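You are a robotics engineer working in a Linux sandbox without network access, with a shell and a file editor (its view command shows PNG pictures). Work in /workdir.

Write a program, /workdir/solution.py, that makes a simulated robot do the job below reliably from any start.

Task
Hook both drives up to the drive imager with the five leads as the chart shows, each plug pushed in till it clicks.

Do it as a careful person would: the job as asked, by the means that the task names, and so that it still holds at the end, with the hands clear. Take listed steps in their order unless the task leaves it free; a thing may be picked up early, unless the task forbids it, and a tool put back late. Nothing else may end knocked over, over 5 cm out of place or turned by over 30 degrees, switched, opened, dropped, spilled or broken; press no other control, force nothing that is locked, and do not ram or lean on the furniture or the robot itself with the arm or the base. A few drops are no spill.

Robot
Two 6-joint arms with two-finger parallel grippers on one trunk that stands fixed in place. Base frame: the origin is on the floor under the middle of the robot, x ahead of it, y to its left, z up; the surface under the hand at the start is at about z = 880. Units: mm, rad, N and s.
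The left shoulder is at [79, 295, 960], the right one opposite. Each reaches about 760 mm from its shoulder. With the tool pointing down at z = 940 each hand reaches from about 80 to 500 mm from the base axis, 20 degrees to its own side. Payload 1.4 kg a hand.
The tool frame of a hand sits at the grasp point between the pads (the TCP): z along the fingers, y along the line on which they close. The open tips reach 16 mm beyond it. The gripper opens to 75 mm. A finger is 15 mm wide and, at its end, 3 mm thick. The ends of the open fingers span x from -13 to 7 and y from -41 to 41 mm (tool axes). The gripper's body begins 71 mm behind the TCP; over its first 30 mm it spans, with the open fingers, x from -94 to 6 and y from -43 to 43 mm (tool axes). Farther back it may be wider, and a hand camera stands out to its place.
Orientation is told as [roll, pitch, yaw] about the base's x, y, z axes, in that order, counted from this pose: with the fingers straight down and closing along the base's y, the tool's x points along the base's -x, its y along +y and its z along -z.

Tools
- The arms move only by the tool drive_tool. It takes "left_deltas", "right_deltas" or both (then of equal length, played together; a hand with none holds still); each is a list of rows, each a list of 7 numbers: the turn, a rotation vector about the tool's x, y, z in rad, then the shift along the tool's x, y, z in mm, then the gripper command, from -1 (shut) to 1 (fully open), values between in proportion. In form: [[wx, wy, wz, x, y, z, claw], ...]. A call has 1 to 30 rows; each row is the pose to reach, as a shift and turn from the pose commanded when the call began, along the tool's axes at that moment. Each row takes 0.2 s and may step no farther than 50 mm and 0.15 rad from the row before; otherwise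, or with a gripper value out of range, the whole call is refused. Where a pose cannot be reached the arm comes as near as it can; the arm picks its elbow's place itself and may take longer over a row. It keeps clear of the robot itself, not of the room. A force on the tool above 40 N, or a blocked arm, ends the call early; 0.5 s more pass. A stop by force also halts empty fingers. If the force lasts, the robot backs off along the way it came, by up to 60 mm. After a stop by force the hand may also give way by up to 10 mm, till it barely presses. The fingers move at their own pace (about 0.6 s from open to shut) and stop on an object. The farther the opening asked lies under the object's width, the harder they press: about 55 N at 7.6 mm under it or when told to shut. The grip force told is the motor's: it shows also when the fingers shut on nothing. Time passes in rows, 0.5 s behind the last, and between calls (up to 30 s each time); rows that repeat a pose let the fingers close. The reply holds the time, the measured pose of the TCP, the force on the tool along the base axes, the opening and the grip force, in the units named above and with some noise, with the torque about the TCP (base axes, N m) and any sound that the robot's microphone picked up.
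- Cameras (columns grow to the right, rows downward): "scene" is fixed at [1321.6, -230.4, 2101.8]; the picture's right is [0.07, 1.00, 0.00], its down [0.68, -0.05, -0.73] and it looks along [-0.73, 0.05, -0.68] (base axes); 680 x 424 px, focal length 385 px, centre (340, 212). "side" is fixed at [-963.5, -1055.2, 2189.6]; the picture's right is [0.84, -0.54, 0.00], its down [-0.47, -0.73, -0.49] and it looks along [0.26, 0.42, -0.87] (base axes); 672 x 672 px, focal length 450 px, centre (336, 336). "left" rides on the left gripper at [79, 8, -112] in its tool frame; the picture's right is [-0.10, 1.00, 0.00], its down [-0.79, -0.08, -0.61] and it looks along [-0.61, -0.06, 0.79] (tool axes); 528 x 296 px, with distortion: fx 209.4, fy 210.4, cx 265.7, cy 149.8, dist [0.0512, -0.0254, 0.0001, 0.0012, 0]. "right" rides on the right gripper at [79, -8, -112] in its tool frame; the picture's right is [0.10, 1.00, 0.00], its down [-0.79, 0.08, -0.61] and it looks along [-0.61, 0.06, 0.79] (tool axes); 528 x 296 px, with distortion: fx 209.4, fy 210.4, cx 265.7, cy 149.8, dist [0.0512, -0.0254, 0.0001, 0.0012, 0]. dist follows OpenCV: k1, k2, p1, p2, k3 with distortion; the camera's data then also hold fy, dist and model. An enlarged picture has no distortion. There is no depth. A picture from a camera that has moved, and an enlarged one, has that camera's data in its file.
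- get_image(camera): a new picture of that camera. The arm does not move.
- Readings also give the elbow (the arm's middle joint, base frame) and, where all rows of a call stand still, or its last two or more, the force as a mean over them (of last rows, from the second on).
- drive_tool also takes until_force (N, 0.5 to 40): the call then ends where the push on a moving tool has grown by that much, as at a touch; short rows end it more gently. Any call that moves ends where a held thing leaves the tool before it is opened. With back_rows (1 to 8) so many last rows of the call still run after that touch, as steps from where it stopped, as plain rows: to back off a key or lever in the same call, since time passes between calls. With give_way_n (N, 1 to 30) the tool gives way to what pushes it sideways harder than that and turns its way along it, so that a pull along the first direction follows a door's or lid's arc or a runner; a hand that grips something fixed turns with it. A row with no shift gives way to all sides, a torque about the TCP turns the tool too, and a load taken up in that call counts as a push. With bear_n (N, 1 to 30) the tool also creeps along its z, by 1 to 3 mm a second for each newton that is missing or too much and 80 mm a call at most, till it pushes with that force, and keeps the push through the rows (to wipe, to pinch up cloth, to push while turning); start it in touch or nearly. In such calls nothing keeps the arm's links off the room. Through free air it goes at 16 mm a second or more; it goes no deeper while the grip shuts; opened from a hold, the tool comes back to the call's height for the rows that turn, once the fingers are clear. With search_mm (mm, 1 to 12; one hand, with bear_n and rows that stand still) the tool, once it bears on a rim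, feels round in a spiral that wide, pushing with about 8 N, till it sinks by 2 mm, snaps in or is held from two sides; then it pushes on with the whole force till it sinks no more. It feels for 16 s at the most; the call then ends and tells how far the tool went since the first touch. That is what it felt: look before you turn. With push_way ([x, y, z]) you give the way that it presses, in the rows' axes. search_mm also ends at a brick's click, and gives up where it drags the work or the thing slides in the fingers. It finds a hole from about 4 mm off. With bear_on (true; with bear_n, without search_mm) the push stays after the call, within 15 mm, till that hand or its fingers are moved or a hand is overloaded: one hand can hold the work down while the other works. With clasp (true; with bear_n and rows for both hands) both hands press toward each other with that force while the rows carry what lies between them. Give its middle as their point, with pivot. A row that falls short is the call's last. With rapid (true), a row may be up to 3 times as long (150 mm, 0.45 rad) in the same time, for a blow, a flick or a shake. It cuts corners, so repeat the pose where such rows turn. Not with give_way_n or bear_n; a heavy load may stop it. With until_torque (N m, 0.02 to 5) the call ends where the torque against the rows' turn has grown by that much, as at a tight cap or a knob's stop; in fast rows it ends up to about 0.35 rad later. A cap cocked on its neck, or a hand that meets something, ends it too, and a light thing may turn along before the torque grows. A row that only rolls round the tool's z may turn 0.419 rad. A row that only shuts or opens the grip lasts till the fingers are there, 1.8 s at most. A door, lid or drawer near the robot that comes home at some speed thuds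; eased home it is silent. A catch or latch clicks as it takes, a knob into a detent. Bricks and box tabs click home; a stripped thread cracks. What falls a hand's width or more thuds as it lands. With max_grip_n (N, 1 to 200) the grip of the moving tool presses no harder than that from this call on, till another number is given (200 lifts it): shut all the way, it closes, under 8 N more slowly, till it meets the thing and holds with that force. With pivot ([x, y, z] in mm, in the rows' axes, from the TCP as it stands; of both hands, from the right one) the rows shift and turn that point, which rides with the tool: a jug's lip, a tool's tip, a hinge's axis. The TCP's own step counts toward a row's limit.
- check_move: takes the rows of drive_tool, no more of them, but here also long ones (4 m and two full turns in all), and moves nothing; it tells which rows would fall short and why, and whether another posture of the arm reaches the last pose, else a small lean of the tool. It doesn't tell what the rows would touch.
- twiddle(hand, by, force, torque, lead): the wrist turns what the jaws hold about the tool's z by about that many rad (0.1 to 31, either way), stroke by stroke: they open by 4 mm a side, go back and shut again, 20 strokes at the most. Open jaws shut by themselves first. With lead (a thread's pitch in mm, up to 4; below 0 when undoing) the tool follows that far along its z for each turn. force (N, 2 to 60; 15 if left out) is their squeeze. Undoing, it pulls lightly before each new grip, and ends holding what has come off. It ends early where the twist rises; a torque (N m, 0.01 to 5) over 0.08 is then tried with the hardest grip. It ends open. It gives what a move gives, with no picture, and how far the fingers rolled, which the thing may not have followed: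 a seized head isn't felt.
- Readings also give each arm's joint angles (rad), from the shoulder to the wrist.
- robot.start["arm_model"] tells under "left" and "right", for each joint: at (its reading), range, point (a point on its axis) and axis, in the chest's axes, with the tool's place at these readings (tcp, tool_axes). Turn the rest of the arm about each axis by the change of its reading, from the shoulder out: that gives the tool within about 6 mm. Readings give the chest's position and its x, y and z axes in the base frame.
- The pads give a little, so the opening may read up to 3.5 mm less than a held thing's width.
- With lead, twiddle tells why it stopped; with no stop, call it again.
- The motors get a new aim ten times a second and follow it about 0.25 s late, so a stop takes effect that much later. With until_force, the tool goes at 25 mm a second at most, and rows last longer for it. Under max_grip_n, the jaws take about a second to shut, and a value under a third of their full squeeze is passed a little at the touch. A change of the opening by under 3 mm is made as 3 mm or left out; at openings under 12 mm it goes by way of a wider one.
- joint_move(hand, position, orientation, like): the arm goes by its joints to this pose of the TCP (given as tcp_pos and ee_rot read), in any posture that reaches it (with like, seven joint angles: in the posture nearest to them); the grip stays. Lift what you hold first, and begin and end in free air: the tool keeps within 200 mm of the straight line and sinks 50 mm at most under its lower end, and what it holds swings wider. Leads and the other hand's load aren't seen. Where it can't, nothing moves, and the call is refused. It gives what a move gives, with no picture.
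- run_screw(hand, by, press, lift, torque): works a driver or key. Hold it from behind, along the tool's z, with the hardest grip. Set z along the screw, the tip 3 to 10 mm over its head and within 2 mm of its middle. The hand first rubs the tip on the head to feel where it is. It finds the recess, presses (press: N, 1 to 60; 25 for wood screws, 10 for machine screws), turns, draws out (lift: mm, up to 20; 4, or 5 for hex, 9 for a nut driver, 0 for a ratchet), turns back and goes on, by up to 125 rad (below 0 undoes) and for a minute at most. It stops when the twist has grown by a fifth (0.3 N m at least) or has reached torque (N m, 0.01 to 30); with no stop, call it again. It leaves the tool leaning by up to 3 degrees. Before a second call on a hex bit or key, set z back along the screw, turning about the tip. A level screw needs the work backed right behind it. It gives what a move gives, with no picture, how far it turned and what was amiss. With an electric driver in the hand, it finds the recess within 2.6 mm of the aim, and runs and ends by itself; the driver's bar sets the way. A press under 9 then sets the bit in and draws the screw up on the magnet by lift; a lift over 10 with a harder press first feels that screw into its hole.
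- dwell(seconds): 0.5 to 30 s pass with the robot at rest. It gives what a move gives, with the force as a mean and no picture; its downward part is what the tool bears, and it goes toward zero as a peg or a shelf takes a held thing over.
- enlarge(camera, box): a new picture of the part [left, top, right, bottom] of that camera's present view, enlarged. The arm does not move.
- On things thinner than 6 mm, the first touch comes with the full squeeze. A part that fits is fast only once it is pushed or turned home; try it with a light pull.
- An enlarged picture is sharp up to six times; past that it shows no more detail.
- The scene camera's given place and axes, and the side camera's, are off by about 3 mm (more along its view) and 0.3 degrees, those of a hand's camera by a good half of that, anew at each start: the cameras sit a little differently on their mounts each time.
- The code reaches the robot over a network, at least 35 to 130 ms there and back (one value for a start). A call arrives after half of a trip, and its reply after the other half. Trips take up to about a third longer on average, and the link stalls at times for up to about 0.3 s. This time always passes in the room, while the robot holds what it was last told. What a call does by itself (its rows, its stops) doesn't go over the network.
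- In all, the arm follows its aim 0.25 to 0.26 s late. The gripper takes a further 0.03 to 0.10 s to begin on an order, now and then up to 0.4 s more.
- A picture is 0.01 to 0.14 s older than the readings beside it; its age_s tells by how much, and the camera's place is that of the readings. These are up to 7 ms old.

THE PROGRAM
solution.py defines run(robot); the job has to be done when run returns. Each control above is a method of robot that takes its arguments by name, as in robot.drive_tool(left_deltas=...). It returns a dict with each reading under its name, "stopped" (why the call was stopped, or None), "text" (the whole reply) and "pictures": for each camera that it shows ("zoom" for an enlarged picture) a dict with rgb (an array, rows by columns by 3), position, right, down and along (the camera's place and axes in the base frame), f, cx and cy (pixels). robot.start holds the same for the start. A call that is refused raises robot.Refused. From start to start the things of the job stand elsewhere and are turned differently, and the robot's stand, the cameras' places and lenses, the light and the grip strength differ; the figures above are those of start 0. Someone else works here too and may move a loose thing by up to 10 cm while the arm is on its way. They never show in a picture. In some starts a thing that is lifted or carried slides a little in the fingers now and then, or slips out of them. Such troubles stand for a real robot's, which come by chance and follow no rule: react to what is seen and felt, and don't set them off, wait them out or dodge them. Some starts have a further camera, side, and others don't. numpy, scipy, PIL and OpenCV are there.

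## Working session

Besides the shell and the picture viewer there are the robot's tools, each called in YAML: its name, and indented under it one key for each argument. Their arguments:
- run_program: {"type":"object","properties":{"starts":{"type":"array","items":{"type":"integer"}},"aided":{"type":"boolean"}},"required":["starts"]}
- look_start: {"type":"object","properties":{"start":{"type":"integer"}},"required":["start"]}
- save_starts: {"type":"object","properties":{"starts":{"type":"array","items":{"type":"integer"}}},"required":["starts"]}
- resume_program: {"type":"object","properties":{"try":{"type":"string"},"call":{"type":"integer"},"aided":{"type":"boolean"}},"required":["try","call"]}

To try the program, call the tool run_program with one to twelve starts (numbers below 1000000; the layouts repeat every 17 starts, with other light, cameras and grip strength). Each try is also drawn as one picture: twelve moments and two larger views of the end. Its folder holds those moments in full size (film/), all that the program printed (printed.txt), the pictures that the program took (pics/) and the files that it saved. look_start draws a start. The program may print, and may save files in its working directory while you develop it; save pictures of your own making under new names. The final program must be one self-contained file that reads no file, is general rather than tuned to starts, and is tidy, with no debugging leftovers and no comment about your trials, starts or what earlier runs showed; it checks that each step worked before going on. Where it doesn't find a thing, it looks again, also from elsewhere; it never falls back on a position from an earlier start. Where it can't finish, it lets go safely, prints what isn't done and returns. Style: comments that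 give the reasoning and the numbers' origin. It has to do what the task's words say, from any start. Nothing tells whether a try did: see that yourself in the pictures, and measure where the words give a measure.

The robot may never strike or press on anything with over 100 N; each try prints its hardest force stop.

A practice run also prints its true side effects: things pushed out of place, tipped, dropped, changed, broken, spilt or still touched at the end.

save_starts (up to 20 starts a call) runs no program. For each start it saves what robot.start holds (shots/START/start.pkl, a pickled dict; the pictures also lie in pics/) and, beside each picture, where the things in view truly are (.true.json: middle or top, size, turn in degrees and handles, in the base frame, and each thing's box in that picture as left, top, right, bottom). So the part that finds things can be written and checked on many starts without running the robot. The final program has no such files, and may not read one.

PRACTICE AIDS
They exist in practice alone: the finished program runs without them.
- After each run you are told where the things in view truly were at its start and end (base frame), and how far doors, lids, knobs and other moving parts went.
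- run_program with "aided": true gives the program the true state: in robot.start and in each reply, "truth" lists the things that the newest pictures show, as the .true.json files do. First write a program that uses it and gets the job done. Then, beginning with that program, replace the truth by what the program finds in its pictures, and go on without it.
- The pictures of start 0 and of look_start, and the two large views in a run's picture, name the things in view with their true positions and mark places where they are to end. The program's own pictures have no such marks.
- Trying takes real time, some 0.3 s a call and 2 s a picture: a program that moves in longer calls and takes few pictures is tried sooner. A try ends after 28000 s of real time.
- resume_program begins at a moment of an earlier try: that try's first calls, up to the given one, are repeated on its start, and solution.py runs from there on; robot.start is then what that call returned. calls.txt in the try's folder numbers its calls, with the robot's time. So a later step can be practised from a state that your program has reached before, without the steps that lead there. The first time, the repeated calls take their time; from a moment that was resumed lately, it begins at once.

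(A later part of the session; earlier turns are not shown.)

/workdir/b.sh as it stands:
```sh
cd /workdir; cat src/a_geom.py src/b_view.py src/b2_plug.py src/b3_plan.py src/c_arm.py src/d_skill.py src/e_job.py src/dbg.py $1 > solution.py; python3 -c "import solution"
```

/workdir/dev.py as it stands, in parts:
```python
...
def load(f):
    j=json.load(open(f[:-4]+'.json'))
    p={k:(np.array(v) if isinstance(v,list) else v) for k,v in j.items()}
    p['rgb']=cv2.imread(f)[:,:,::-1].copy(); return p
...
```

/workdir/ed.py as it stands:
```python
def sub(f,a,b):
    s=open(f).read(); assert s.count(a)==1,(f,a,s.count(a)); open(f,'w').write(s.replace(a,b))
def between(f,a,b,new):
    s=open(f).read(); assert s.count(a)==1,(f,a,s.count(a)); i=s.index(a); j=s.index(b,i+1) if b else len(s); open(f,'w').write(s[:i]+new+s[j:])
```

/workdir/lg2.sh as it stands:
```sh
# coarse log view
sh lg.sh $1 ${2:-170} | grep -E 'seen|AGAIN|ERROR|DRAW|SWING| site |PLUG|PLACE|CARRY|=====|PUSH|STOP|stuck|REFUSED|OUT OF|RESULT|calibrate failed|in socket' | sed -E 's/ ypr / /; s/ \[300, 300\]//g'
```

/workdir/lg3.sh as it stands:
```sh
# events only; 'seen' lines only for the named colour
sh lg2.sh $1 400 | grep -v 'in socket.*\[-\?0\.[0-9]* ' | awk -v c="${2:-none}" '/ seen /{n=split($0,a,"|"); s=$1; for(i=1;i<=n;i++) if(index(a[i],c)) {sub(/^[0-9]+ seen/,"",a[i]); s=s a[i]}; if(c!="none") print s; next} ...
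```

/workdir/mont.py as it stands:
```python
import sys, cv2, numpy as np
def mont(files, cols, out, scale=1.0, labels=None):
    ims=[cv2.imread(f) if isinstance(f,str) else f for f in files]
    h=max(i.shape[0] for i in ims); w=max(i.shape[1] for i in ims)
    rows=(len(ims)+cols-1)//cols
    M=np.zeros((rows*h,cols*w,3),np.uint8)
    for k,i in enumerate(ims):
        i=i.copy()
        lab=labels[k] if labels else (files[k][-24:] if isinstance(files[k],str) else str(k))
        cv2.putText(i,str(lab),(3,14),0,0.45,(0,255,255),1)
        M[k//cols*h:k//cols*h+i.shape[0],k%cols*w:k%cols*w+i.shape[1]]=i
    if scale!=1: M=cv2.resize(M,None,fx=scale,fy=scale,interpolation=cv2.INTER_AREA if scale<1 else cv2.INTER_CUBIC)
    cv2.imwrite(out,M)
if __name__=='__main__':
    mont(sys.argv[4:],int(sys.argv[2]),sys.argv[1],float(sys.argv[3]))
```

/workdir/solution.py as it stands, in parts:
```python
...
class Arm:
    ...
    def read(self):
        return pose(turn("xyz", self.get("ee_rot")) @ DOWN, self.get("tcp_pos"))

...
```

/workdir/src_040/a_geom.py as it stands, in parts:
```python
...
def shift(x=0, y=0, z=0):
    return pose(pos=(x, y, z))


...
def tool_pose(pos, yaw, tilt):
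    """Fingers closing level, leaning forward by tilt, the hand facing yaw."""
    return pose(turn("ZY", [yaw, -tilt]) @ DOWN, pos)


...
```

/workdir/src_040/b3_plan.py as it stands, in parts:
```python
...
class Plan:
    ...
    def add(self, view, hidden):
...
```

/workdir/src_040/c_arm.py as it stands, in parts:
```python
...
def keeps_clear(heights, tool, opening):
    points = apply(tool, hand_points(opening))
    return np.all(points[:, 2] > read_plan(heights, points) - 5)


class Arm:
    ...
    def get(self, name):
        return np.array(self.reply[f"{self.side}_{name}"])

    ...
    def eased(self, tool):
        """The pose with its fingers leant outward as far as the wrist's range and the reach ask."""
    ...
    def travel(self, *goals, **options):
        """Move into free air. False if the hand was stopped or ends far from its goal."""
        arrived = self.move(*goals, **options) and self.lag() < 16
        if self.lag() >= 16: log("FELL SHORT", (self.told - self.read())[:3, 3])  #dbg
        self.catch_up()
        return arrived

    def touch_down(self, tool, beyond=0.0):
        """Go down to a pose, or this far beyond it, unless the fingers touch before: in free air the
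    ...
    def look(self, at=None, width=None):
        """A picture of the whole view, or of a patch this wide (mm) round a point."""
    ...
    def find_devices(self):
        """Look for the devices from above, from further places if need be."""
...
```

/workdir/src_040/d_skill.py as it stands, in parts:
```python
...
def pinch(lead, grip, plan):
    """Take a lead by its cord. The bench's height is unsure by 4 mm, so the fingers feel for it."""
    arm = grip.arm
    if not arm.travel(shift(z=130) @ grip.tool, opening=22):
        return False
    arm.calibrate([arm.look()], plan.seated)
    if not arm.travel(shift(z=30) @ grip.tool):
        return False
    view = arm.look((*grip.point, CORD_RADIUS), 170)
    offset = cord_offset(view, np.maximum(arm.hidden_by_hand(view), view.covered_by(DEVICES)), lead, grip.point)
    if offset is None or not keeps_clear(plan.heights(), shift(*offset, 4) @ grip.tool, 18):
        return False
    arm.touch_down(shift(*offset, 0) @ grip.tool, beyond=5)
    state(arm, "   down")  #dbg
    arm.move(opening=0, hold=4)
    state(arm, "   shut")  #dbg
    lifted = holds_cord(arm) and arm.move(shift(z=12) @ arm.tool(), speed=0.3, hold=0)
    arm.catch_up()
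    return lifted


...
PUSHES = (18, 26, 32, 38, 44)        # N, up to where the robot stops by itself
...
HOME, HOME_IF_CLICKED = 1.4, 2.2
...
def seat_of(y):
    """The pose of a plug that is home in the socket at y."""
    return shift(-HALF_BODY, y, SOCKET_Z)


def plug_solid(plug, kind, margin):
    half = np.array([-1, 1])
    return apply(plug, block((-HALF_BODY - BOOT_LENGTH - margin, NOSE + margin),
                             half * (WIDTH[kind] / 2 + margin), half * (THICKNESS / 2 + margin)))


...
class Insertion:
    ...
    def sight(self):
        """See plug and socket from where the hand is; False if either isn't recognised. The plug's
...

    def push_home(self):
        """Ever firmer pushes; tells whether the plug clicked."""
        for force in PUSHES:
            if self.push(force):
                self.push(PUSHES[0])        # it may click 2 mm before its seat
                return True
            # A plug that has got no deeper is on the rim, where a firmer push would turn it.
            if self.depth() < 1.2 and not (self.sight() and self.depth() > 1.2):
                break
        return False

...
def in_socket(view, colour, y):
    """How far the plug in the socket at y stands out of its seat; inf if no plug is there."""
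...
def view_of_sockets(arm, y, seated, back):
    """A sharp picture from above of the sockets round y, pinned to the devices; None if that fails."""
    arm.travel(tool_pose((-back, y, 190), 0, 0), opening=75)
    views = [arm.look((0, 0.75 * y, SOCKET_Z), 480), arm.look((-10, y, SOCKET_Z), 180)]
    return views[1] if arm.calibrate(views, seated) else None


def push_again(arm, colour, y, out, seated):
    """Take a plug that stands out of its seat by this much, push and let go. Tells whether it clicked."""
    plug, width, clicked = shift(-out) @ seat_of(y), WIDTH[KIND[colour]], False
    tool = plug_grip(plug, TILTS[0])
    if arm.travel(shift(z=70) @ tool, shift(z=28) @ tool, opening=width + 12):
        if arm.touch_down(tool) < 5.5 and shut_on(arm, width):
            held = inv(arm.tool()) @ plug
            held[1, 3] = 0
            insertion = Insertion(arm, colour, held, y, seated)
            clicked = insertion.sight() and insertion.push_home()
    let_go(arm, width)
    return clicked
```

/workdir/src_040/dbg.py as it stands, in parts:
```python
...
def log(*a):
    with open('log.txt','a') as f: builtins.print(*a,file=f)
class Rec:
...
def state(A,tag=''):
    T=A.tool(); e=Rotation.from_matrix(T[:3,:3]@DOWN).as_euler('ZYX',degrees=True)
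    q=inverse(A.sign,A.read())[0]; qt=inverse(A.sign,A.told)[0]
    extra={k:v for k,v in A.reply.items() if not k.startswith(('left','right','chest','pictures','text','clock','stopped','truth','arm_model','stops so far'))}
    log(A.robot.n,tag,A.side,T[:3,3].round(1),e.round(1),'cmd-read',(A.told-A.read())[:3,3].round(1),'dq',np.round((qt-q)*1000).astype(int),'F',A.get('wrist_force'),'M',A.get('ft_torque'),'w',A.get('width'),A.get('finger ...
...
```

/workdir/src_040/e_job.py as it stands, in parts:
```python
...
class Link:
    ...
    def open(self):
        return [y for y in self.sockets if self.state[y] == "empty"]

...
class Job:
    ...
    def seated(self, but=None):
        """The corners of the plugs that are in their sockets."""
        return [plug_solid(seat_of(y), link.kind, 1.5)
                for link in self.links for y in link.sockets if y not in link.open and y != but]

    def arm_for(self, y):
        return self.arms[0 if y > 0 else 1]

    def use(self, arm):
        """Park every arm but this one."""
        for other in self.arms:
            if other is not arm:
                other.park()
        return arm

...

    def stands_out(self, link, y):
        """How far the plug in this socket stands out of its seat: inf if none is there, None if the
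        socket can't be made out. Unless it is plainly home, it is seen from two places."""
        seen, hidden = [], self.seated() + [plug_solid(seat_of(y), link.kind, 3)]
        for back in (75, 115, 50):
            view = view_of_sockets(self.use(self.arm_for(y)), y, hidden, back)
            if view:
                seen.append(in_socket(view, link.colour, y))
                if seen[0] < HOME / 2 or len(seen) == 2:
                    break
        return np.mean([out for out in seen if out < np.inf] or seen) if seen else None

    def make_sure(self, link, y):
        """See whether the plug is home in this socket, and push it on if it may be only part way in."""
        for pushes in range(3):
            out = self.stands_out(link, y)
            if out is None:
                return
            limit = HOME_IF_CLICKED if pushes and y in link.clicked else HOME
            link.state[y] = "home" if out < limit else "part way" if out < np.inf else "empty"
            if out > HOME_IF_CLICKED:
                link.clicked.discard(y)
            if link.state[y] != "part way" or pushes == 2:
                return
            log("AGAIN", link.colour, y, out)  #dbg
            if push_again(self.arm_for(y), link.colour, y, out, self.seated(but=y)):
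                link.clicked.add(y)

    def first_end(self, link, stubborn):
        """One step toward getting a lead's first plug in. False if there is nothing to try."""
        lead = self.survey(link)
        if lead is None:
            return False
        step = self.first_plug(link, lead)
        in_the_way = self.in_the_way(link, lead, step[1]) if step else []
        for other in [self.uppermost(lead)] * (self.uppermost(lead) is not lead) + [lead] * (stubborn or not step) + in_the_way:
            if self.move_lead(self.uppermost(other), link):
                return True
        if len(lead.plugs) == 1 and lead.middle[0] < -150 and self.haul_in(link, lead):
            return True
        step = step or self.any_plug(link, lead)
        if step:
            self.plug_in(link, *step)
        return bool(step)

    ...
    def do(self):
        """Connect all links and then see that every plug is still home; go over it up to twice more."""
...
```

```bash
cd /workdir && grep -v "cal fit" runs/040_start65/log.txt | awk '/in socket blue -229/{p=1} p' | cut -c1-150 | head -30; echo; grep -B3 -A8 "over the edge 37" runs/039_*/log.txt runs/040_*/log.txt | grep -v "cal fit" | cut -c1-200; echo; sh lg3.sh runs/040_start52 red 170
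```

```text
   in socket blue -229.0 [0.2 0.  0.1] ypr [-0.1 -0.9  0.1] 0.92
   in socket yellow -185.0 [-0.1 -0.2  0.1] ypr [-0.1 -0.4  0.4] 0.86
   in socket blue -92 [-0.5 -0.3  0. ] ypr [0.3 0.4 0.3] 0.84
   in socket yellow -45 [-1.4 -0.6  0. ] ypr [1.2 0.8 0.5] 0.82
   in socket yellow -45 [-1.4 -0.6  0.1] ypr [ 1.2 -1.   0.3] 0.82
AGAIN yellow -45 1.4056243302324294
    short 2.6 [ 0.87 -0.33] F [-0.5  0.2  0.1]
    short -2.2 [ 0.58 -0.73] F [-0.5 -0.9  1.4]
477    shut right [-21.9 -46.   47. ] [  0.1 -28.7  -0. ] cmd-read [ 0.4 -1.  -2.5] dq [-3  6  1 -5 -1  0] F [-0.1 -0.4  1.8] M [ 0.02 -0.1  -0.04] w 
    in hand [-1.8  0.2 12.1] ypr [-178.7  -26.1  179.7] 0.76
    tip [ 6.9 -0.2 -0.1] ypr [-0.8 -2.5  0.3] miss [-0.53  2.78] aim [0.29 1.2 ] tcp [461.  -87.4 780.9]
   push 18 None 8.0 [-1.2  0.1 -2. ]
   push 26 None 8.3 [-2.7 -2.7 -6.2]
   push 32 None 8.5 [-2.3  0.4 -5.8]
STOP stopped in row 6 (right hand): the arm was blocked; the commanded pose is now the measured one
   push 38 None 8.4 [-4.  -2.3 -1.9]
STOP stopped in row 6 (right hand): the arm was blocked; the commanded pose is now the measured one
   push 44 None 8.2 [-7.1 -3.   1.4]
RESYNC [-6.43 -0.79  4.45] False
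   in socket yellow -45 [ 0.5 -0.3  0.1] ypr [-0.   1.5  0.5] 0.76
   in socket green 3 [0.2 0.  0. ] ypr [-0.1 -1.1 -0.5] 0.86
RESYNC [ 4.23 -4.28  6.14] True
   in socket red 43 [ 0.1  0.8 -0. ] ypr [-1.5 -0.8  0. ] 0.85
   in socket yellow 90 [-0.3  0.3  0. ] ypr [-0.4  1.5 -0.1] 0.81
   in socket green 177.0 [-0.8 -0.5  0. ] ypr [ 1.2 -0.9  0.3] 0.89
   in socket green 177.0 [-0.3 -0.9  0. ] ypr [ 1.2 -0.8  0.3] 0.85
   in socket red 210.0 [ 0.1 -0.3  0.1] ypr [ 0.6 -0.2  1. ] 0.93
   in socket yellow 249.0 [-0.5  0.3  0. ] ypr [-0.1  0.2 -0.2] 0.81
RESULT []

runs/040_start63/log.txt-62    down right [-177.6 -333.1   13.8] [114.3  -0.2  -0.2] cmd-read [-0.9 -0.1 -3.7] dq [  3  16   5 -20   4   0] F [-2.   0.4  7.9] M [-0.03  0.06 -0.01] w 22.1 0.2  
runs/040_start63/log.txt-63    shut right [-178.4 -333.5   13.6] [114.1   0.   -0. ] cmd-read [-0.1  0.3 -3.5] dq [  1  16   3 -18  -1  -3] F [-1.  -0.5  6.6] M [0.01 0.03 0.  ] w 2.2 54.1  
runs/040_start63/log.txt-66    laid right [-220.5 -120.9   22.9] [90.  -0.3 -0. ] cmd-read [-1.5 -1.  -2. ] dq [ 3  4  5 -6  2  4] F [-0.3  0.3  0.5] M [ 0.04 -0.01  0.03] w 2.2 53.7  
runs/040_start63/log.txt:   over the edge 37
runs/040_start63/log.txt-69    laid right [-219.6 -120.9   22.4] [89.9 -0.5  0.1] cmd-read [-2.4 -1.  -1.5] dq [ 7  3  6 -3  6  6] F [0.1 0.  0.1] M [-0.02  0.01  0.04] w 2.2 53.7  
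runs/040_start63/log.txt-   over the edge 0
runs/040_start63/log.txt-83 seen blue (-74,99,8) (-83,154,8) [300, 300] | green (-44,27,-8) (-54,-26,-9) [300, 300] | red (-71,308,3) (-75,232,-2) [300, 300] | yellow (-63,-162,-3) (-74,-83,-12) [300,
runs/040_start63/log.txt-CARRY blue [-79.01 126.84] by right at [-227.81   99.58] longer 150.0 lean 0.0 to -270.0 cost 0 24
runs/040_start63/log.txt-RESYNC [-2.83 -1.61 -5.33] True

===== ('source serial', 'imager source serial')
20 red (-118,-149,-20) (-99,-96,-20) 
CARRY blue [-100 104] by right at [-251 110] longer 150 to -264 cost 13 89
50 red (-119,-148,-20) (-100,-95,-20) 
PLUG green [-100 32 5] [2 -0 1] to 177 left tilt 0
73 red (-99,-97,-20) (-119,-150,-19) 
PLUG green [-93 -2 5] [-62 -0 -1] to 3 left tilt 0
===== ('source data', 'imager source data')
105 red (-100,-95,-20) (-118,-148,-20) 
 site 264 for red taken by yellow 189
CARRY yellow [-46 283] by left at [-168 374] longer 150 to 366 cost 10 280
132 red (-118,-148,-20) (-99,-95,-20) 
 site 264 for red taken by yellow 189
CARRY yellow [-70 358] by left at [-220 377] longer 150 to 366 cost 10 320
159 red (-99,-96,-20) (-119,-148,-20) 
 site 264 for red taken by yellow 189
CARRY yellow [-70 364] by left at [-220 378] longer 150 to 366 cost 10 360
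187 red (-118,-148,-20) (-98,-96,-20) 
CARRY red [-108 -122] by left at [-248 -83] longer 162 to 246 cost 12 200
218 red (-72,228,-29) (-86,202,-11) 
PLUG red [-86 202 5] [-11 -0 0] to 43 left tilt 0
256 red (-67,192,44) [300] 
DRAW red left [-144 130] 78 [-189. 118 26.] [32 0. 180.]
274 red (-99,169,50) [300] 
DRAW red left [-170 100] 78 [-213 84 26.] [41 0. 180.]
292 red (-128,149,58) [300] 
DRAW red left [-188 70] 78 [-215 53 26.] [47 0. 180.]
310 red (-140,128,63) [300] 
DRAW red left [-201 36] 90 [-215 9 26.] [74 0. 180.]
329 red (-156,111,75) [300] 
PLUG red [-156 111 5] [75 -0. 1] to 210 left tilt 0
===== ('source power', 'imager source power')
360
PLUG yellow [-78 324 5] [-7 -1 -2] to 90 left tilt 0
383
PLUG yellow [-100 263 4] [65 5 2] to 249 left tilt 0
STOP (left hand): the arm was blocked
===== ('imager target power', 'target power')
415
420
CARRY yellow [76 -370] by right at [-72 -354] longer 162 to -114 cost 12 14
calibrate failed
450
PLUG yellow [-86 -65 5] [12 -0 0] to -45 right tilt 0
476
PLUG yellow [-59 -143 4] [-22 7 0] to -185 right tilt 0
STOP (right hand): the arm was blocked
===== ('imager target data', 'target data')
529
PLUG blue [-80 -228 5] [5 -1 -1] to -92 right tilt 0
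552
PLUG blue [-84 -267 5] [-59. -0 -3] to -229 right tilt 0
RESULT []
```

```bash
cd /workdir && grep -E -A1 "in socket.* 0\.(44|6)$" runs/040_*/log.txt | cut -c1-170; grep -hE "in socket" runs/0{28,30,39,40}_*/log.txt | awk '{print $NF}' | sort -n | head -24 | tr '\n' ' '; echo; for s in 55 56; do sh lg3.sh runs/040_start$s none 150 | grep -B3 -A2 FAILED; done;  sh lg3.sh runs/039_start54 yellow 170 | grep -B3 -A3 FAILED
```

```text
runs/040_start61/log.txt:   in socket green 3 [ 0.7 -0.8  0.1] ypr [-0.1 -0.1 -0.2] 0.6
runs/040_start61/log.txt-  cal fit 0.11 [ 0.2  -0.33 -0.14 -0.88 -0.9   0.12]
--
runs/040_start61/log.txt:   in socket red 43 [-0.  -0.7  0. ] ypr [-0.9 -0.   0.6] 0.44
runs/040_start61/log.txt-  cal fit 0.95 [-0.22 -0.1   0.09  1.33 -1.36 -1.68]
0.01 0.02 0.08 0.08 0.09 0.09 0.09 0.1 0.1 0.1 0.1 0.1 0.1 0.1 0.11 0.11 0.28 0.44 0.6 0.7 0.73 0.74 0.74 0.74 
PLUG yellow [-62 -106 5.] [20 -0 -3] to -45 right tilt 0
===== ('imager target data', 'target data')
PLUG blue [-77. -243 5] [1 0 -3] to -92 right tilt 0
 PUSH FAILED False
PLUG blue [-71 -241 5] [-6 -3 1] to -92 right tilt 0
PLUG blue [-71 -260 5] [-52 -0. -1] to -229 right tilt 0
CARRY yellow [8 390] by left at [-131 328] longer 150 to 396 cost 0 74
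calibrate failed
CARRY green [-80 28] by left at [-217 19] longer 150 to 90 cost 0 1
 CARRY FAILED
CARRY red [-91 -82] by left at [-225 -18] longer 150 to 264 cost 0 39
PLUG green [-73 17. 5] [-5 -0. 1] to 3 left tilt 0
 PUSH FAILED False
PLUG green [-69 30 5] [-6 -0 -1] to 177 left tilt 0
PLUG green [-67 42 5] [-55. -0 -2] to 3 left tilt 0
340 yellow (206,-347,35) (238,-393,35) [126, 42]
CARRY yellow [222 -370] by right at [102 -412] longer 198 to -114 cost 389 401
calibrate failed
 CARRY FAILED
360
365 yellow (207,-346,34) (239,-392,35) [126, 42]
375 yellow (207,-346,34) (239,-392,35) [126, 42]
CARRY yellow [223 -369] by right at [103 -410] longer 198 to -114 cost 472 483
 CARRY FAILED
395
400 yellow (207,-346,35) (238,-392,35) [126, 42]
410 yellow (207,-346,35) (238,-392,35) [126, 42]
```

```bash
cd /workdir && grep -v "cal fit" runs/039_start54/log.txt | awk '/^340 seen/{p=1} p' | cut -c1-200 | head -48; grep -n -B3 -A8 "in socket red 43.*0.44" runs/040_start61/log.txt | cut -c1-140
```

```text
340 seen blue (-89,-283,-44) (-72,-311,-7) [300, 300] | yellow (206,-347,35) (238,-393,35) [126, 42]
CARRY yellow [ 222.32 -370.29] by right at [ 102.84 -412.29] longer 198.0 lean 0.38 to -114.0 cost 389 401
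calibrate failed
   cord offset [ 2. -3.] 0.85
346    laid right [ 103.  -409.2   48.9] [ 19.8 -20.5  -9.1] cmd-read [ 0.2 -0.5 -1.7] dq [-2  4 -1 -2 -4 -2] F [-1.   0.2 -1.3] M [0.03 0.02 0.01] w 21.6 0.2  
  CARRY FAILED
360 seen blue (-72,-313,-7) (-90,-283,-40) [300, 300]
365 seen blue (-72,-313,-7) (-90,-283,-40) [300, 300] | yellow (207,-346,34) (239,-392,35) [126, 42]
375 seen blue (-73,-311,-6) (-89,-283,-44) [300, 300] | yellow (207,-346,34) (239,-392,35) [126, 42]
CARRY yellow [ 223.31 -369.31] by right at [ 103.15 -410.33] longer 198.0 lean 0.37 to -114.0 cost 472 483
   cord offset [ 0. -3.] 0.86
381    laid right [ 102.1 -407.5   51.8] [ 25.1 -19.8 -10.8] cmd-read [ 1.3  0.3 -4.7] dq [  0  36 -54  29  -3  -2] F [0.6 0.2 0.9] M [-0.02  0.02  0.  ] w 21.6 0.0  
  CARRY FAILED
395 seen blue (-72,-313,-7) (-91,-284,-40) [300, 300]
400 seen blue (-72,-313,-7) (-91,-284,-40) [300, 300] | yellow (207,-346,35) (238,-392,35) [126, 42]
410 seen blue (-73,-312,-5) (-89,-283,-45) [300, 300] | yellow (207,-346,35) (238,-392,35) [126, 42]
   check: right hand would fall short: row 1 (row 1: joint 4 at its end (1 is at the shoulder); short by 143.0 mm and 1.152 rad; another posture of the arm reac
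   check: right hand would fall short: row 1 (row 1: joint 4 at its end (1 is at the shoulder); short by 172.0 mm and 1.204 rad; another posture of the arm reac
   check: right hand would fall short: row 1 (row 1: joint 4 at its end (1 is at the shoulder); short by 156.0 mm and 1.222 rad; another posture of the arm reac
 site -222.0 for yellow taken by blue 751
CARRY blue [ -81.52 -297.86] by right at [-221.73 -273.12] longer 150.0 lean 0.0 to -354.0 cost 0 57
   cord offset [3. 2.] 0.85
    short 0.8 [-0.48  0.23] F [-0.2  0.3  0.1]
    short -1.8 [-0.46  0.25] F [-0.3  0.1  0.4]
    short -2.3 [-0.05  0.45] F [-0.3  1.2  2.5]
    short -2.4 [-0.05  0.45] F [-0.3  0.   3.7]
    short -2.6 [0.05 0.35] F [-0.1  0.   6.3]
427    down right [-218.6 -269.8   13.4] [85.9 -0.2 -0.1] cmd-read [-0.6 -0.1 -6.8] dq [  1  24   3 -25   2   4] F [-0.1  0.   6.3] M [ 0.09  0.08 -0.02] w 22.5 0.2  
428    shut right [-221.3 -269.8   13.2] [85.8 -0.2  0.4] cmd-read [ 2.1 -0.1 -6.6] dq [  0  25   0 -29   6   0] F [-1.5  0.   6.3] M [0.07 0.01 0.  ] w 2.0 53.8  
431    laid right [-220.6 -362.1   21. ] [90.1 -0.1 -0.2] cmd-read [-1.4  0.1 -0. ] dq [ 2 -1  3  1  1  3] F [ 0.4 -0.9  1.3] M [0.01 0.01 0.02] w 2.0 54.2  
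   over the edge 0
446 seen blue (-75,-388,0) (-83,-338,-17) [300, 300]
451 seen blue (-75,-388,0) (-83,-338,-17) [300, 300] | yellow (208,-347,35) (239,-393,36) [132, 42]
461 seen blue (-75,-387,1) (-83,-337,-14) [300, 300] | yellow (208,-347,35) (239,-393,36) [132, 42]
   check: right hand would fall short: row 1 (row 1: joint 4 at its end (1 is at the shoulder); short by 134.0 mm and 1.117 rad; another posture of the arm reac
CARRY yellow [ 224.09 -370.3 ] by right at [ 104.21 -411.46] longer 198.0 lean 0.38 to -168.0 cost 552 565
calibrate failed
   cord offset [ 4. -2.] 0.83
    short 3.2 [0.54 1.17] F [-4.6  0.   0. ]
    short 1.5 [1.14 0.97] F [0.6 0.3 2.1]
    short 1.4 [1.22 0.77] F [-0.3  0.4  2.8]
    short 1.0 [1.06 0.67] F [-3.9 -0.1  3.2]
    short 0.8 [1.17 0.77] F [-1.3 -0.1  6. ]
474    down right [ 109.7 -410.    18. ] [ 20.6 -21.1  -9.5] cmd-read [ -1.3  -0.3 -19.1] dq [ -1  46 -18 -14   0   4] F [-1.3 -0.1  6. ] M [0.1  0.07 0.04] w 22.5 0.1  
475    shut right [ 111.1 -408.1   16.7] [ 20.3 -21.1  -9. ] cmd-read [ -2.8  -2.2 -17.7] dq [ -2  27  16 -31   6  -3] F [-3.2  0.4  4.2] M [0.01 0.05 0.03] w 2.0 53.6  
RESYNC [3.1  0.3  6.49] True
480    laid right [-209.  -174.6   23.6] [90.  -0.3 -0.1] cmd-read [-2.2 -1.5 -2.6] dq [ 3  4  9 -8  3  3] F [-0.1 -0.6  0.6] M [ 0.05 -0.02 -0.01] w 2.0 54.0  
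   over the edge 0
532-  cal fit 0.11 [ 0.06  0.01 -0.04 -0.01 -0.18  0.01]
533-  cal fit 0.61 [-4.53 -1.9  -1.78 -8.29 15.71 -7.09]
534-  cal fit 0.87 [ 0.18  0.03 -0.01 -0.22  1.07  0.04]
535:   in socket red 43 [-0.  -0.7  0. ] ypr [-0.9 -0.   0.6] 0.44
536-  cal fit 0.95 [-0.22 -0.1   0.09  1.33 -1.36 -1.68]
537-  cal fit 1.0 [ 0.08 -0.06 -0.02  0.48  0.45  0.19]
538-   in socket red 43 [ 0.   0.2 -0. ] ypr [-1.1 -1.2 -0.5] 0.85
539-  cal fit 0.98 [-0.37 -0.29 -0.16  0.11  0.41  0.32]
540-  cal fit 1.0 [ 0.13 -0.   -0.01  0.07  0.74 -0.09]
541-   in socket yellow 90 [-0.4  0.4  0. ] ypr [-1.   1.1  1. ] 0.82
542-  cal fit 0.96 [-0.57 -0.14 -0.26 -0.48  1.05  0.18]
543-  cal fit 0.78 [ 0.03 -0.01  0.01  0.14  0.22 -0.07]
```

```bash
cd /workdir && ls runs/039_start54/ | head -40; cat pic.py
```

```text
calls.txt
film
film.png
log.txt
pics
plan020.png
plan048.png
plan079.png
plan112.png
plan143.png
plan174.png
plan201.png
plan232.png
plan237.png
plan266.png
plan292.png
plan324.png
plan330.png
plan340.png
plan360.png
plan365.png
plan375.png
plan395.png
plan400.png
plan410.png
plan446.png
plan451.png
plan461.png
plan495.png
plan526.png
plan558.png
plan583.png
printed.txt
rec.jsonl
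solution.py
start.pkl
views.jsonl
import sys,glob,json,re,os
from mont import mont
import subprocess
def pics(run):
    # map call number -> zoom picture
    R=[json.loads(l) for l in open(run+'/rec.jsonl')]
    calls=[r['n'] for r in R if r['call']=='enlarge']
    files=sorted(glob.glob(run+'/pics/*_zoom.png'),key=lambda f:int(os.path.basename(f).split('_')[0]))
    return dict(zip(calls,files))
if __name__=='__main__':
    run=sys.argv[1]; m=pics(run); fs=[]
    for a in sys.argv[4:]:
        if a.startswith('p'): fs.append(f'{run}/plan{int(a[1:]):03d}.png')
        else: fs.append(m[min(c for c in m if c>=int(a))])
    print(fs)
    subprocess.run(['python3','mont.py','v/m.png',sys.argv[2],sys.argv[3],*fs])
```

View /workdir/runs/039_start54/plan375.png

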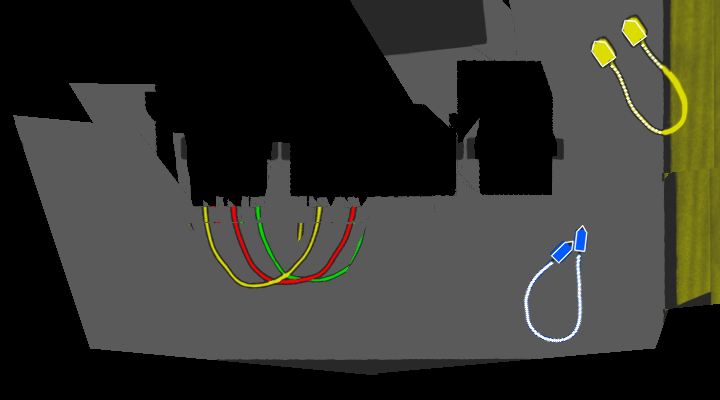

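```bash
cd /workdir && cat > /tmp/e1.py <<'EOF'
import sys; sys.path.insert(0,'/workdir')
from ed import *
D,E='src/d_skill.py','src/e_job.py'
sub(D,'''    if offset is None or not keeps_clear(plan.heights(), shift(*offset, 4) @ grip.tool, 18):
        return False
    arm.touch_down(shift(*offset, 0) @ grip.tool, beyond=5)
''','''    if offset is None:
        return False
    # Where the cord lies nearer to something than was thought, a spot a little along it will do.
    way, heights = np.array([np.cos(grip.way), np.sin(grip.way)]), plan.heights()
    tools = [shift(*(offset + along * way), 0) @ grip.tool for along in (0, -6, 6, -12, 12)]
    tools = [tool for tool in tools if keeps_clear(heights, shift(z=4) @ tool, 18)]
    if not tools:
        return False
    arm.touch_down(tools[0], beyond=5)
''')
sub(D,'''    def push_home(self):
        """Ever firmer pushes; tells whether the plug clicked."""
        for force in PUSHES:
''','''    def push_home(self, forces=PUSHES):
        """Ever firmer pushes; tells whether the plug clicked."""
        for force in forces:
''')
sub(D,'def push_again(arm, colour, y, out, seated):','def push_again(arm, colour, y, out, seated, forces):')
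sub(D,'insertion.sight() and insertion.push_home()','insertion.sight() and insertion.push_home(forces)')
between(E,'    def stands_out(self, link, y):','    def first_end(self','''    def stands_out(self, link, y):
        """How far the plug in this socket stands out of its seat: inf if none is there, None if the
        socket can't be made out. Unless it is plainly home, it is seen from a second place, and
        from a third if those two disagree."""
        seen, hidden = [], self.seated() + [plug_solid(seat_of(y), link.kind, 3)]
        for back in (75, 115, 50, 95):
            view = view_of_sockets(self.use(self.arm_for(y)), y, hidden, back)
            if view:
                seen.append(in_socket(view, link.colour, y))
                if seen[0] < HOME / 2 or len(seen) == 2 and np.isclose(*seen, atol=1) or len(seen) == 3:
                    break
        return np.median([out for out in seen if out < np.inf] or seen) if seen else None

    def make_sure(self, link, y):
        """See whether the plug is home in this socket, and push it on if it may be only part way in."""
        for pushes in range(3):
            out = self.stands_out(link, y)
            if out is None:
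                return
            limit = HOME_IF_CLICKED if pushes and y in link.clicked else HOME
            link.state[y] = "home" if out < limit else "part way" if out < np.inf else "empty"
            if out > HOME_IF_CLICKED:
                link.clicked.discard(y)
            if link.state[y] != "part way" or pushes == 2:
                return
            log("AGAIN", link.colour, y, out)  #dbg
            # One that has clicked won't click again, and a stop by force would back the hand off, plug and all.
            forces = PUSHES[:2] if y in link.clicked else PUSHES
            if push_again(self.arm_for(y), link.colour, y, out, self.seated(but=y), forces):
                link.clicked.add(y)

''')
EOF
python3 /tmp/e1.py; cat ed.py; grep -n -A3 "link.clicked.add(y)" src/e_job.py | tail -8; sh b.sh; python3 -c "
import numpy as np; print(np.isclose(np.inf,np.inf,atol=1), np.isclose(1.,np.inf,atol=1), np.isclose(1.,1.9,atol=1))"; ls runs/040_start64/pics | head -8
```

```text
def sub(f,a,b):
    s=open(f).read(); assert s.count(a)==1,(f,a,s.count(a)); open(f,'w').write(s.replace(a,b))
def between(f,a,b,new):
    s=open(f).read(); assert s.count(a)==1,(f,a,s.count(a)); i=s.index(a); j=s.index(b,i+1) if b else len(s); open(f,'w').write(s[:i]+new+s[j:])
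325-            let_go(arm, WIDTH[link.kind])
326-        elif insertion.stuck:
327-            log("  PUSH FAILED True")  #dbg
--
365:                link.clicked.add(y)
366-
367-    def first_end(self, link, stubborn):
368-        """One step toward getting a lead's first plug in. False if there is nothing to try."""
True False True
000_left.json
000_left.png
000_right.json
000_right.png
000_scene.json
000_scene.png
000_side.json
000_side.png
```

```bash
cd /workdir && cat runs/040_start64/pics/000_side.json; ls runs/040_start64/pics | wc -l; grep -il chart shots/*/pics/*.true.json start0/pics/*.json 2>/dev/null | wc -l; python3 - <<'EOF'
import json,glob
seen={}
for f in sorted(glob.glob('shots/*/pics/*.true.json')):
    d=json.load(open(f)); L=d if isinstance(d,list) else d.get('things',d)
    for t in (L if isinstance(L,list) else []):
        if 'chart' in str(t.get('name','')): seen.setdefault(f.split('/')[1],t)
for k,v in list(seen.items())[:20]: print(k,str(v)[:170])
EOF
```

```text
{"position": [1215.6, 149.1, 1459.7], "right": [-0.2061, 0.9785, 0.0], "down": [0.5151, 0.1085, -0.8502], "along": [-0.832, -0.1752, -0.5264], "f": 544.0, "cx": 336.0, "cy": 336.0, "age_s": 0.094}388
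0
```

```bash
cd /workdir && ls shots shots/1 shots/1/pics 2>/dev/null | head -40 | tr '\n' ' '; head -c 600 shots/1/pics/*scene.true.json; echo; cat mont.py; python3 - <<'EOF'
import json,glob,numpy as np,cv2,re
tiles=[]
for run in sorted(glob.glob('runs/040_*')):
    fs=sorted(glob.glob(run+'/pics/*_zoom.png'))
    tiles.append(fs[0])
print(tiles[:3])
EOF
```

```text
shots: 0 1 10 11 12 13 14 15 16 2 3 4 5 6 7 8 9  shots/1: pics start.pkl  shots/1/pics: 000_left.json 000_left.png 000_left.true.json 000_right.json 000_right.png 000_right.true.json 000_scene.json 000_scene.png 000_scene.true.json 000_side.json 000_side.png 000_side.true.json {"time_s": 0.0, "things": [{"name": "red data lead", "centre": [283.0, -25.0, 743.0], "corners": [[360.0, -24.0, 745.0], [247.0, 17.0, 742.0], [233.0, -41.0, 742.0], [340.0, -77.0, 745.0]], "top_z": 745.0, "box": [233, 244, 260, 263]}, {"name": "red data plug", "centre": [379.0, -31.0, 745.0], "size": [15.0, 11.0, 44.0], "yaw": -110.0, "tilt": 90, "foot_top_z": [740.0, 751.0], "box": [224, 249, 233, 254]}, {"name": "red data plug", "centre": [359.0, -84.0, 745.0], "size": [15.0, 11.0, 44.0], "yaw": -110.0, "tilt": 90, "foot_top_z": [740.0, 751.0]}, {"name": "yellow power lead", "centre": [358.
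import sys, cv2, numpy as np
def mont(files, cols, out, scale=1.0, labels=None):
    ims=[cv2.imread(f) if isinstance(f,str) else f for f in files]
    h=max(i.shape[0] for i in ims); w=max(i.shape[1] for i in ims)
    rows=(len(ims)+cols-1)//cols
    M=np.zeros((rows*h,cols*w,3),np.uint8)
    for k,i in enumerate(ims):
        i=i.copy()
        lab=labels[k] if labels else (files[k][-24:] if isinstance(files[k],str) else str(k))
        cv2.putText(i,str(lab),(3,14),0,0.45,(0,255,255),1)
        M[k//cols*h:k//cols*h+i.shape[0],k%cols*w:k%cols*w+i.shape[1]]=i
    if scale!=1: M=cv2.resize(M,None,fx=scale,fy=scale,interpolation=cv2.INTER_AREA if scale<1 else cv2.INTER_CUBIC)
    cv2.imwrite(out,M)
if __name__=='__main__':
    mont(sys.argv[4:],int(sys.argv[2]),sys.argv[1],float(sys.argv[3]))
['runs/040_start51/pics/005_zoom.png', 'runs/040_start52/pics/005_zoom.png', 'runs/040_start55/pics/005_zoom.png']
```

```bash
cd /workdir && cat > xc.py <<'EOF'

def run(robot):
    robot = Rec(robot)
    job = Job(robot); job.use(None)
    A = job.arms[1]; A.find_devices()
    A.travel(A.eased(tool_pose((-20, -100, 250), 0, 0.9)))
    A.look((263, -128, 133), 520)
    A.look()
EOF
sh b.sh xc.py
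```

```text
(no output)
```

run_program:
  starts: [3,8,13,33]
  aided: true

```text
start 3: the program ran to its end; ended at 12 s after 8 calls; force stops 0; side effects: none; picture: runs/041_start3/film.png
truly, at the start (base frame, mm): red data lead middle [364.0, -42.0, 743.0]; red data plug middle [460.0, -49.0, 745.0], turned -111.0 degrees; red data plug middle [439.0, -102.0, 745.0], turned -111.0 degrees; yellow power lead middle [639.0, 427.0, 743.0]; yellow power plug middle [735.0, 420.0, 745.0], turned -110.0 degrees; yellow power plug middle [716.0, 368.0, 745.0], turned -110.0 degrees; green serial lead middle [358.0, 73.0, 744.0]; green serial plug middle [455.0, 75.0, 746.0], turned -106.0 degrees; green serial plug middle [438.0, 21.0, 745.0], turned -105.0 degrees; yellow power lead middle [676.0, -359.0, 742.0]; yellow power plug middle [736.0, -283.0, 745.0], turned -55.0 degrees; yellow power plug middle [768.0, -329.0, 745.0], turned -55.0 degrees; blue data lead middle [388.0, 104.0, 743.0]; blue data plug middle [447.0, 178.0, 745.0], turned -60.0 degrees; blue data plug middle [484.0, 132.0, 745.0], turned -57.0 degrees
truly, at the end (base frame, mm): red data lead middle [364.0, -42.0, 743.0]; red data plug middle [460.0, -49.0, 745.0], turned -111.0 degrees; red data plug middle [439.0, -102.0, 745.0], turned -111.0 degrees; yellow power lead middle [639.0, 427.0, 743.0]; yellow power plug middle [735.0, 420.0, 745.0], turned -110.0 degrees; yellow power plug middle [716.0, 368.0, 745.0], turned -110.0 degrees; green serial lead middle [358.0, 73.0, 744.0]; green serial plug middle [455.0, 75.0, 746.0], turned -106.0 degrees; green serial plug middle [438.0, 21.0, 745.0], turned -105.0 degrees; yellow power lead middle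 [676.0, -359.0, 742.0]; yellow power plug middle [736.0, -283.0, 745.0], turned -55.0 degrees; yellow power plug middle [768.0, -329.0, 745.0], turned -55.0 degrees; blue data lead middle [388.0, 104.0, 743.0]; blue data plug middle [447.0, 178.0, 745.0], turned -60.0 degrees; blue data plug middle [484.0, 132.0, 745.0], turned -57.0 degrees; hook-up chart middle [824.0, 113.0, 873.0], turned -83.0 degrees

start 8: the program ran to its end; ended at 14 s after 8 calls; force stops 0; side effects: none; picture: runs/041_start8/film.png
truly, at the start (base frame, mm): red data lead middle [285.0, -96.0, 743.0]; red data plug middle [380.0, -84.0, 745.0], turned -100.0 degrees; red data plug middle [371.0, -139.0, 745.0], turned -100.0 degrees; yellow power lead middle [393.0, 377.0, 743.0]; yellow power plug middle [465.0, 442.0, 745.0], turned -65.0 degrees; yellow power plug middle [489.0, 391.0, 745.0], turned -65.0 degrees; green serial lead middle [309.0, 32.0, 743.0]; green serial plug middle [403.0, 49.0, 745.0], turned -96.0 degrees; green serial plug middle [397.0, -6.0, 745.0], turned -96.0 degrees; yellow power lead middle [495.0, -385.0, 743.0]; yellow power plug middle [565.0, -318.0, 745.0], turned -63.0 degrees; yellow power plug middle [590.0, -367.0, 745.0], turned -63.0 degrees; blue data lead middle [297.0, 144.0, 743.0]; blue data plug middle [392.0, 158.0, 745.0], turned -99.0 degrees; blue data plug middle [384.0, 103.0, 745.0], turned -99.0 degrees; laser printer cord middle [584.0, -616.0, 937.0]
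truly, at the end (base frame, mm): red data lead middle [285.0, -96.0, 743.0]; red data plug middle [380.0, -84.0, 745.0], turned -100.0 degrees; red data plug middle [371.0, -139.0, 745.0], turned -100.0 degrees; yellow power lead middle [393.0, 377.0, 743.0]; yellow power plug middle [465.0, 442.0, 745.0], turned -65.0 degrees; yellow power plug middle [489.0, 391.0, 745.0], turned -65.0 degrees; green serial lead middle [309.0, 32.0, 743.0]; green serial plug middle [403.0, 49.0, 745.0], turned -96.0 degrees; green serial plug middle [397.0, -6.0, 745.0], turned -96.0 degrees; yellow power lead middle [495.0, -385.0, 743.0]; yellow power plug middle [565.0, -318.0, 745.0], turned -63.0 degrees; yellow power plug middle [590.0, -367.0, 745.0], turned -63.0 degrees; blue data lead middle [297.0, 144.0, 743.0]; blue data plug middle [392.0, 158.0, 745.0], turned -99.0 degrees; blue data plug middle [384.0, 103.0, 745.0], turned -99.0 degrees; hook-up chart middle [746.0, 89.0, 873.0], turned -106.0 degrees

start 13: the program ran to its end; ended at 13 s after 8 calls; force stops 0; side effects: none; picture: runs/041_start13/film.png
truly, at the start (base frame, mm): red data lead middle [316.0, -176.0, 743.0]; red data plug middle [409.0, -153.0, 745.0], turned -93.0 degrees; red data plug middle [406.0, -209.0, 745.0], turned -93.0 degrees; yellow power lead middle [631.0, 270.0, 743.0]; yellow power plug middle [713.0, 238.0, 745.0], turned -113.0 degrees; yellow power plug middle [691.0, 187.0, 745.0], turned -113.0 degrees; green serial lead middle [297.0, -45.0, 743.0]; green serial plug middle [393.0, -33.0, 745.0], turned -99.0 degrees; green serial plug middle [383.0, -88.0, 745.0], turned -100.0 degrees; yellow power lead middle [411.0, -402.0, 743.0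]; yellow power plug middle [496.0, -357.0, 745.0], turned -79.0 degrees; yellow power plug middle [507.0, -412.0, 745.0], turned -79.0 degrees; blue data lead middle [338.0, 34.0, 743.0]; blue data plug middle [431.0, 60.0, 745.0], turned -90.0 degrees; blue data plug middle [430.0, 4.0, 745.0], turned -91.0 degrees; plug-in power module middle [320.0, 523.0, 763.0], turned -90.0 degrees
truly, at the end (base frame, mm): red data lead middle [316.0, -176.0, 743.0]; red data plug middle [409.0, -153.0, 745.0], turned -93.0 degrees; red data plug middle [406.0, -209.0, 745.0], turned -93.0 degrees; yellow power lead middle [631.0, 270.0, 743.0]; yellow power plug middle [713.0, 238.0, 745.0], turned -113.0 degrees; yellow power plug middle [691.0, 187.0, 745.0], turned -113.0 degrees; green serial lead middle [297.0, -45.0, 743.0]; green serial plug middle [393.0, -33.0, 745.0], turned -99.0 degrees; green serial plug middle [383.0, -88.0, 745.0], turned -100.0 degrees; yellow power lead middle [411.0, -402.0, 743.0]; yellow power plug middle [496.0, -357.0, 745.0], turned -79.0 degrees; yellow power plug middle [507.0, -412.0, 745.0], turned -79.0 degrees; blue data lead middle [338.0, 34.0, 743.0]; blue data plug middle [431.0, 60.0, 745.0], turned -90.0 degrees; blue data plug middle [430.0, 4.0, 745.0], turned -91.0 degrees; hook-up chart middle [743.0, -163.0, 873.0], turned -88.0 degrees

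start 33: the program ran to its end; ended at 13 s after 8 calls; force stops 0; side effects: none; picture: runs/041_start33/film.png
truly, at the start (base frame, mm): red data lead middle [252.0, -16.0, 743.0]; red data plug middle [346.0, 6.0, 745.0], turned -94.0 degrees; red data plug middle [343.0, -50.0, 745.0], turned -94.0 degrees; yellow power lead middle [352.0, 465.0, 743.0]; yellow power plug middle [449.0, 471.0, 745.0], turned -104.0 degrees; yellow power plug middle [436.0, 416.0, 745.0], turned -104.0 degrees; green serial lead middle [339.0, 67.0, 743.0]; green serial plug middle [435.0, 93.0, 745.0], turned -95.0 degrees; green serial plug middle [431.0, 38.0, 745.0], turned -95.0 degrees; yellow power lead middle [392.0, -338.0, 743.0]; yellow power plug middle [457.0, -267.0, 745.0], turned -59.0 degrees; yellow power plug middle [486.0, -315.0, 745.0], turned -59.0 degrees; blue data lead middle [236.0, 94.0, 742.0]; blue data plug middle [327.0, 122.0, 745.0], turned -90.0 degrees; blue data plug middle [329.0, 66.0, 746.0], turned -91.0 degrees
truly, at the end (base frame, mm): red data lead middle [252.0, -16.0, 743.0]; red data plug middle [346.0, 6.0, 745.0], turned -94.0 degrees; red data plug middle [343.0, -50.0, 745.0], turned -94.0 degrees; yellow power lead middle [352.0, 465.0, 743.0]; yellow power plug middle [449.0, 471.0, 745.0], turned -104.0 degrees; yellow power plug middle [436.0, 416.0, 745.0], turned -104.0 degrees; green serial lead middle [339.0, 67.0, 743.0]; green serial plug middle [435.0, 93.0, 745.0], turned -95.0 degrees; green serial plug middle [431.0, 38.0, 745.0], turned -95.0 degrees; yellow power lead middle [392.0, -338.0, 743.0]; yellow power plug middle [457.0, -267.0, 745.0], turned -59.0 degrees; yellow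 power plug middle [486.0, -315.0, 745.0], turned -59.0 degrees; blue data lead middle [236.0, 94.0, 742.0]; blue data plug middle [327.0, 122.0, 745.0], turned -90.0 degrees; blue data plug middle [329.0, 66.0, 746.0], turned -91.0 degrees; hook-up chart middle [786.0, -48.0, 873.0], turned -94.0 degrees
```

```bash
cd /workdir && sh b.sh && python3 mont.py v/m.png 2 1 $(for s in 3 8 13 33; do ls runs/041_start$s/pics/*_zoom.png | tail -2 | head -1; done)
```

```text
(no output)
```

View /workdir/v/m.png

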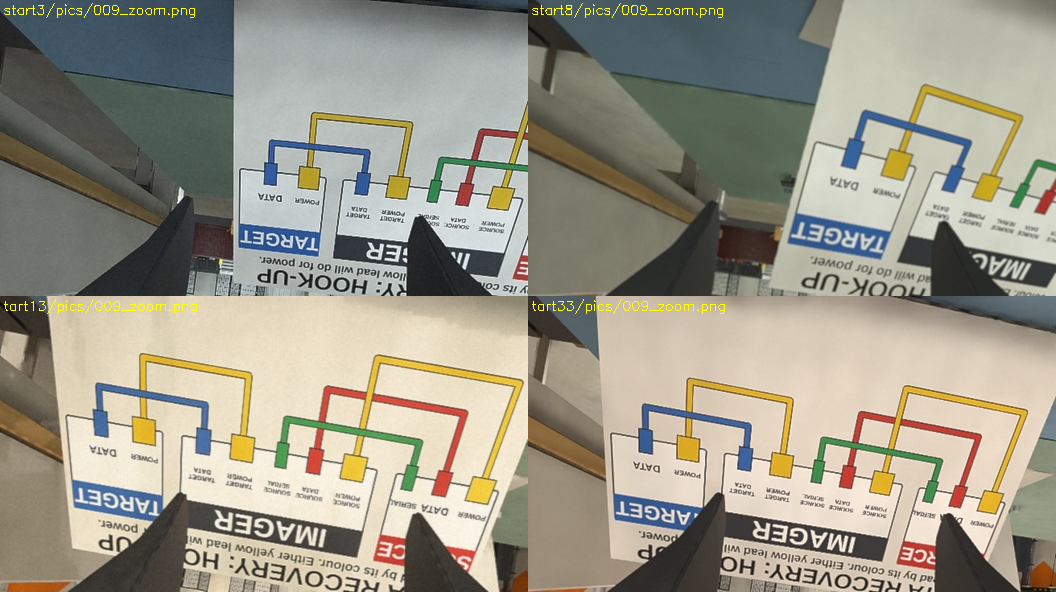

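```bash
cd /workdir && cat > final.py <<'EOF'
import re,sys,ast,builtins
parts=['a_geom','b_view','b2_plug','b3_plan','c_arm','d_skill','e_job']
text=''.join(open(f'src/{p}.py').read() for p in parts)
text=''.join(l for l in text.splitlines(True) if '#dbg' not in l)
out=sys.argv[1] if len(sys.argv)>1 else 'solution.py'
open(out,'w').write(text)
tree=ast.parse(text)
defined=set(dir(builtins)); loads=[]; attrs=set()
for n in ast.walk(tree):
    if isinstance(n,(ast.FunctionDef,ast.ClassDef)): defined.add(n.name)
    elif isinstance(n,ast.arg): defined.add(n.arg)
    elif isinstance(n,ast.alias): defined.add((n.asname or n.name).split('.')[0])
    elif isinstance(n,ast.ExceptHandler) and n.name: defined.add(n.name)
    elif isinstance(n,ast.Name):
        (loads.append(n.id) if isinstance(n.ctx,ast.Load) else defined.add(n.id))
    elif isinstance(n,ast.Attribute) and isinstance(n.ctx,ast.Load): attrs.add(n.attr)
print('undefined',set(loads)-defined)
used=set(loads)|attrs
print('unused',sorted(d for d in defined-set(dir(builtins)) if d not in used and not d.startswith('_')))
print('unused attrs',sorted({n.attr for n in ast.walk(tree) if isinstance(n,ast.Attribute) and isinstance(n.ctx,ast.Store)}-attrs))
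for f in ast.walk(tree):
    if isinstance(f,ast.FunctionDef):
        st={n.id for n in ast.walk(f) if isinstance(n,ast.Name) and isinstance(n.ctx,ast.Store)}|{a.arg for a in f.args.args}
        ld={n.id for n in ast.walk(f) if isinstance(n,ast.Name) and isinstance(n.ctx,ast.Load)}
        if st-ld-{'_','self'}: print('unused local',f.name,st-ld-{'_','self'})
L=text.splitlines(); print(len(L),'lines;',sum(len(l)>120 for l in L),'over 120')
for i,l in enumerate(L):
    if len(l)>120: print(i+1,len(l),l.strip()[:70])
EOF
python3 final.py /tmp/fin.py; python3 - <<'EOF'
import ast
t=ast.parse(open('/tmp/fin.py').read())
print([n.name for n in ast.walk(t) if isinstance(n,(ast.FunctionDef,ast.ClassDef)) and not ast.get_docstring(n) and n.end_lineno-n.lineno>3 and n.name!='__init__'])
EOF
```

```text
undefined set()
unused []
unused attrs []
1820 lines; 12 over 120
470 121 inner, outer = (np.where(coloured[:, None], *(sample(m, (uv + d * mm *
752 122 pace = max(np.linalg.norm(steps[:, :3], axis=1).max() / 0.13, np.linal
1004 121 (-0.44, 0.54, hanging + 25, 1), (-0.44, 0.54, hanging, 1), (-0.51, 0.4
1008 125 path.append(self.arm.eased(tool_pose((BOOT_X + x, home + y, z), headin
1027 122 if arm.slack(grip.tool) < -0.02 or lean > 0.7 or uneven > 0.22 or not 
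1651 124 tool = shift(z=14 * abs(roll)) @ place @ pose(turn("x", 0.96 * roll)) 
1669 126 for x, aside, yaw, side in itertools.product(range(-190, -55, 20), ran
1671 129 if np.hypot(x - BOOT_X, aside) < SPAN + 35 and (x < -165 or link.leave
1677 124 return self.move_plug(link, lead, (place for _, place in places if sel
1683 122 return self.move_plug(link, lead, [lying(x, y + side * aside, side, li
1742 128 for other in [self.uppermost(lead)] * (self.uppermost(lead) is not lea
1818 124 print(f"Not done: the {link.colour} lead is {'not' if state == 'empty'
['Job', 'run', 'line', 'best_shifted', 'add', 'look_at', 'link_for']
```

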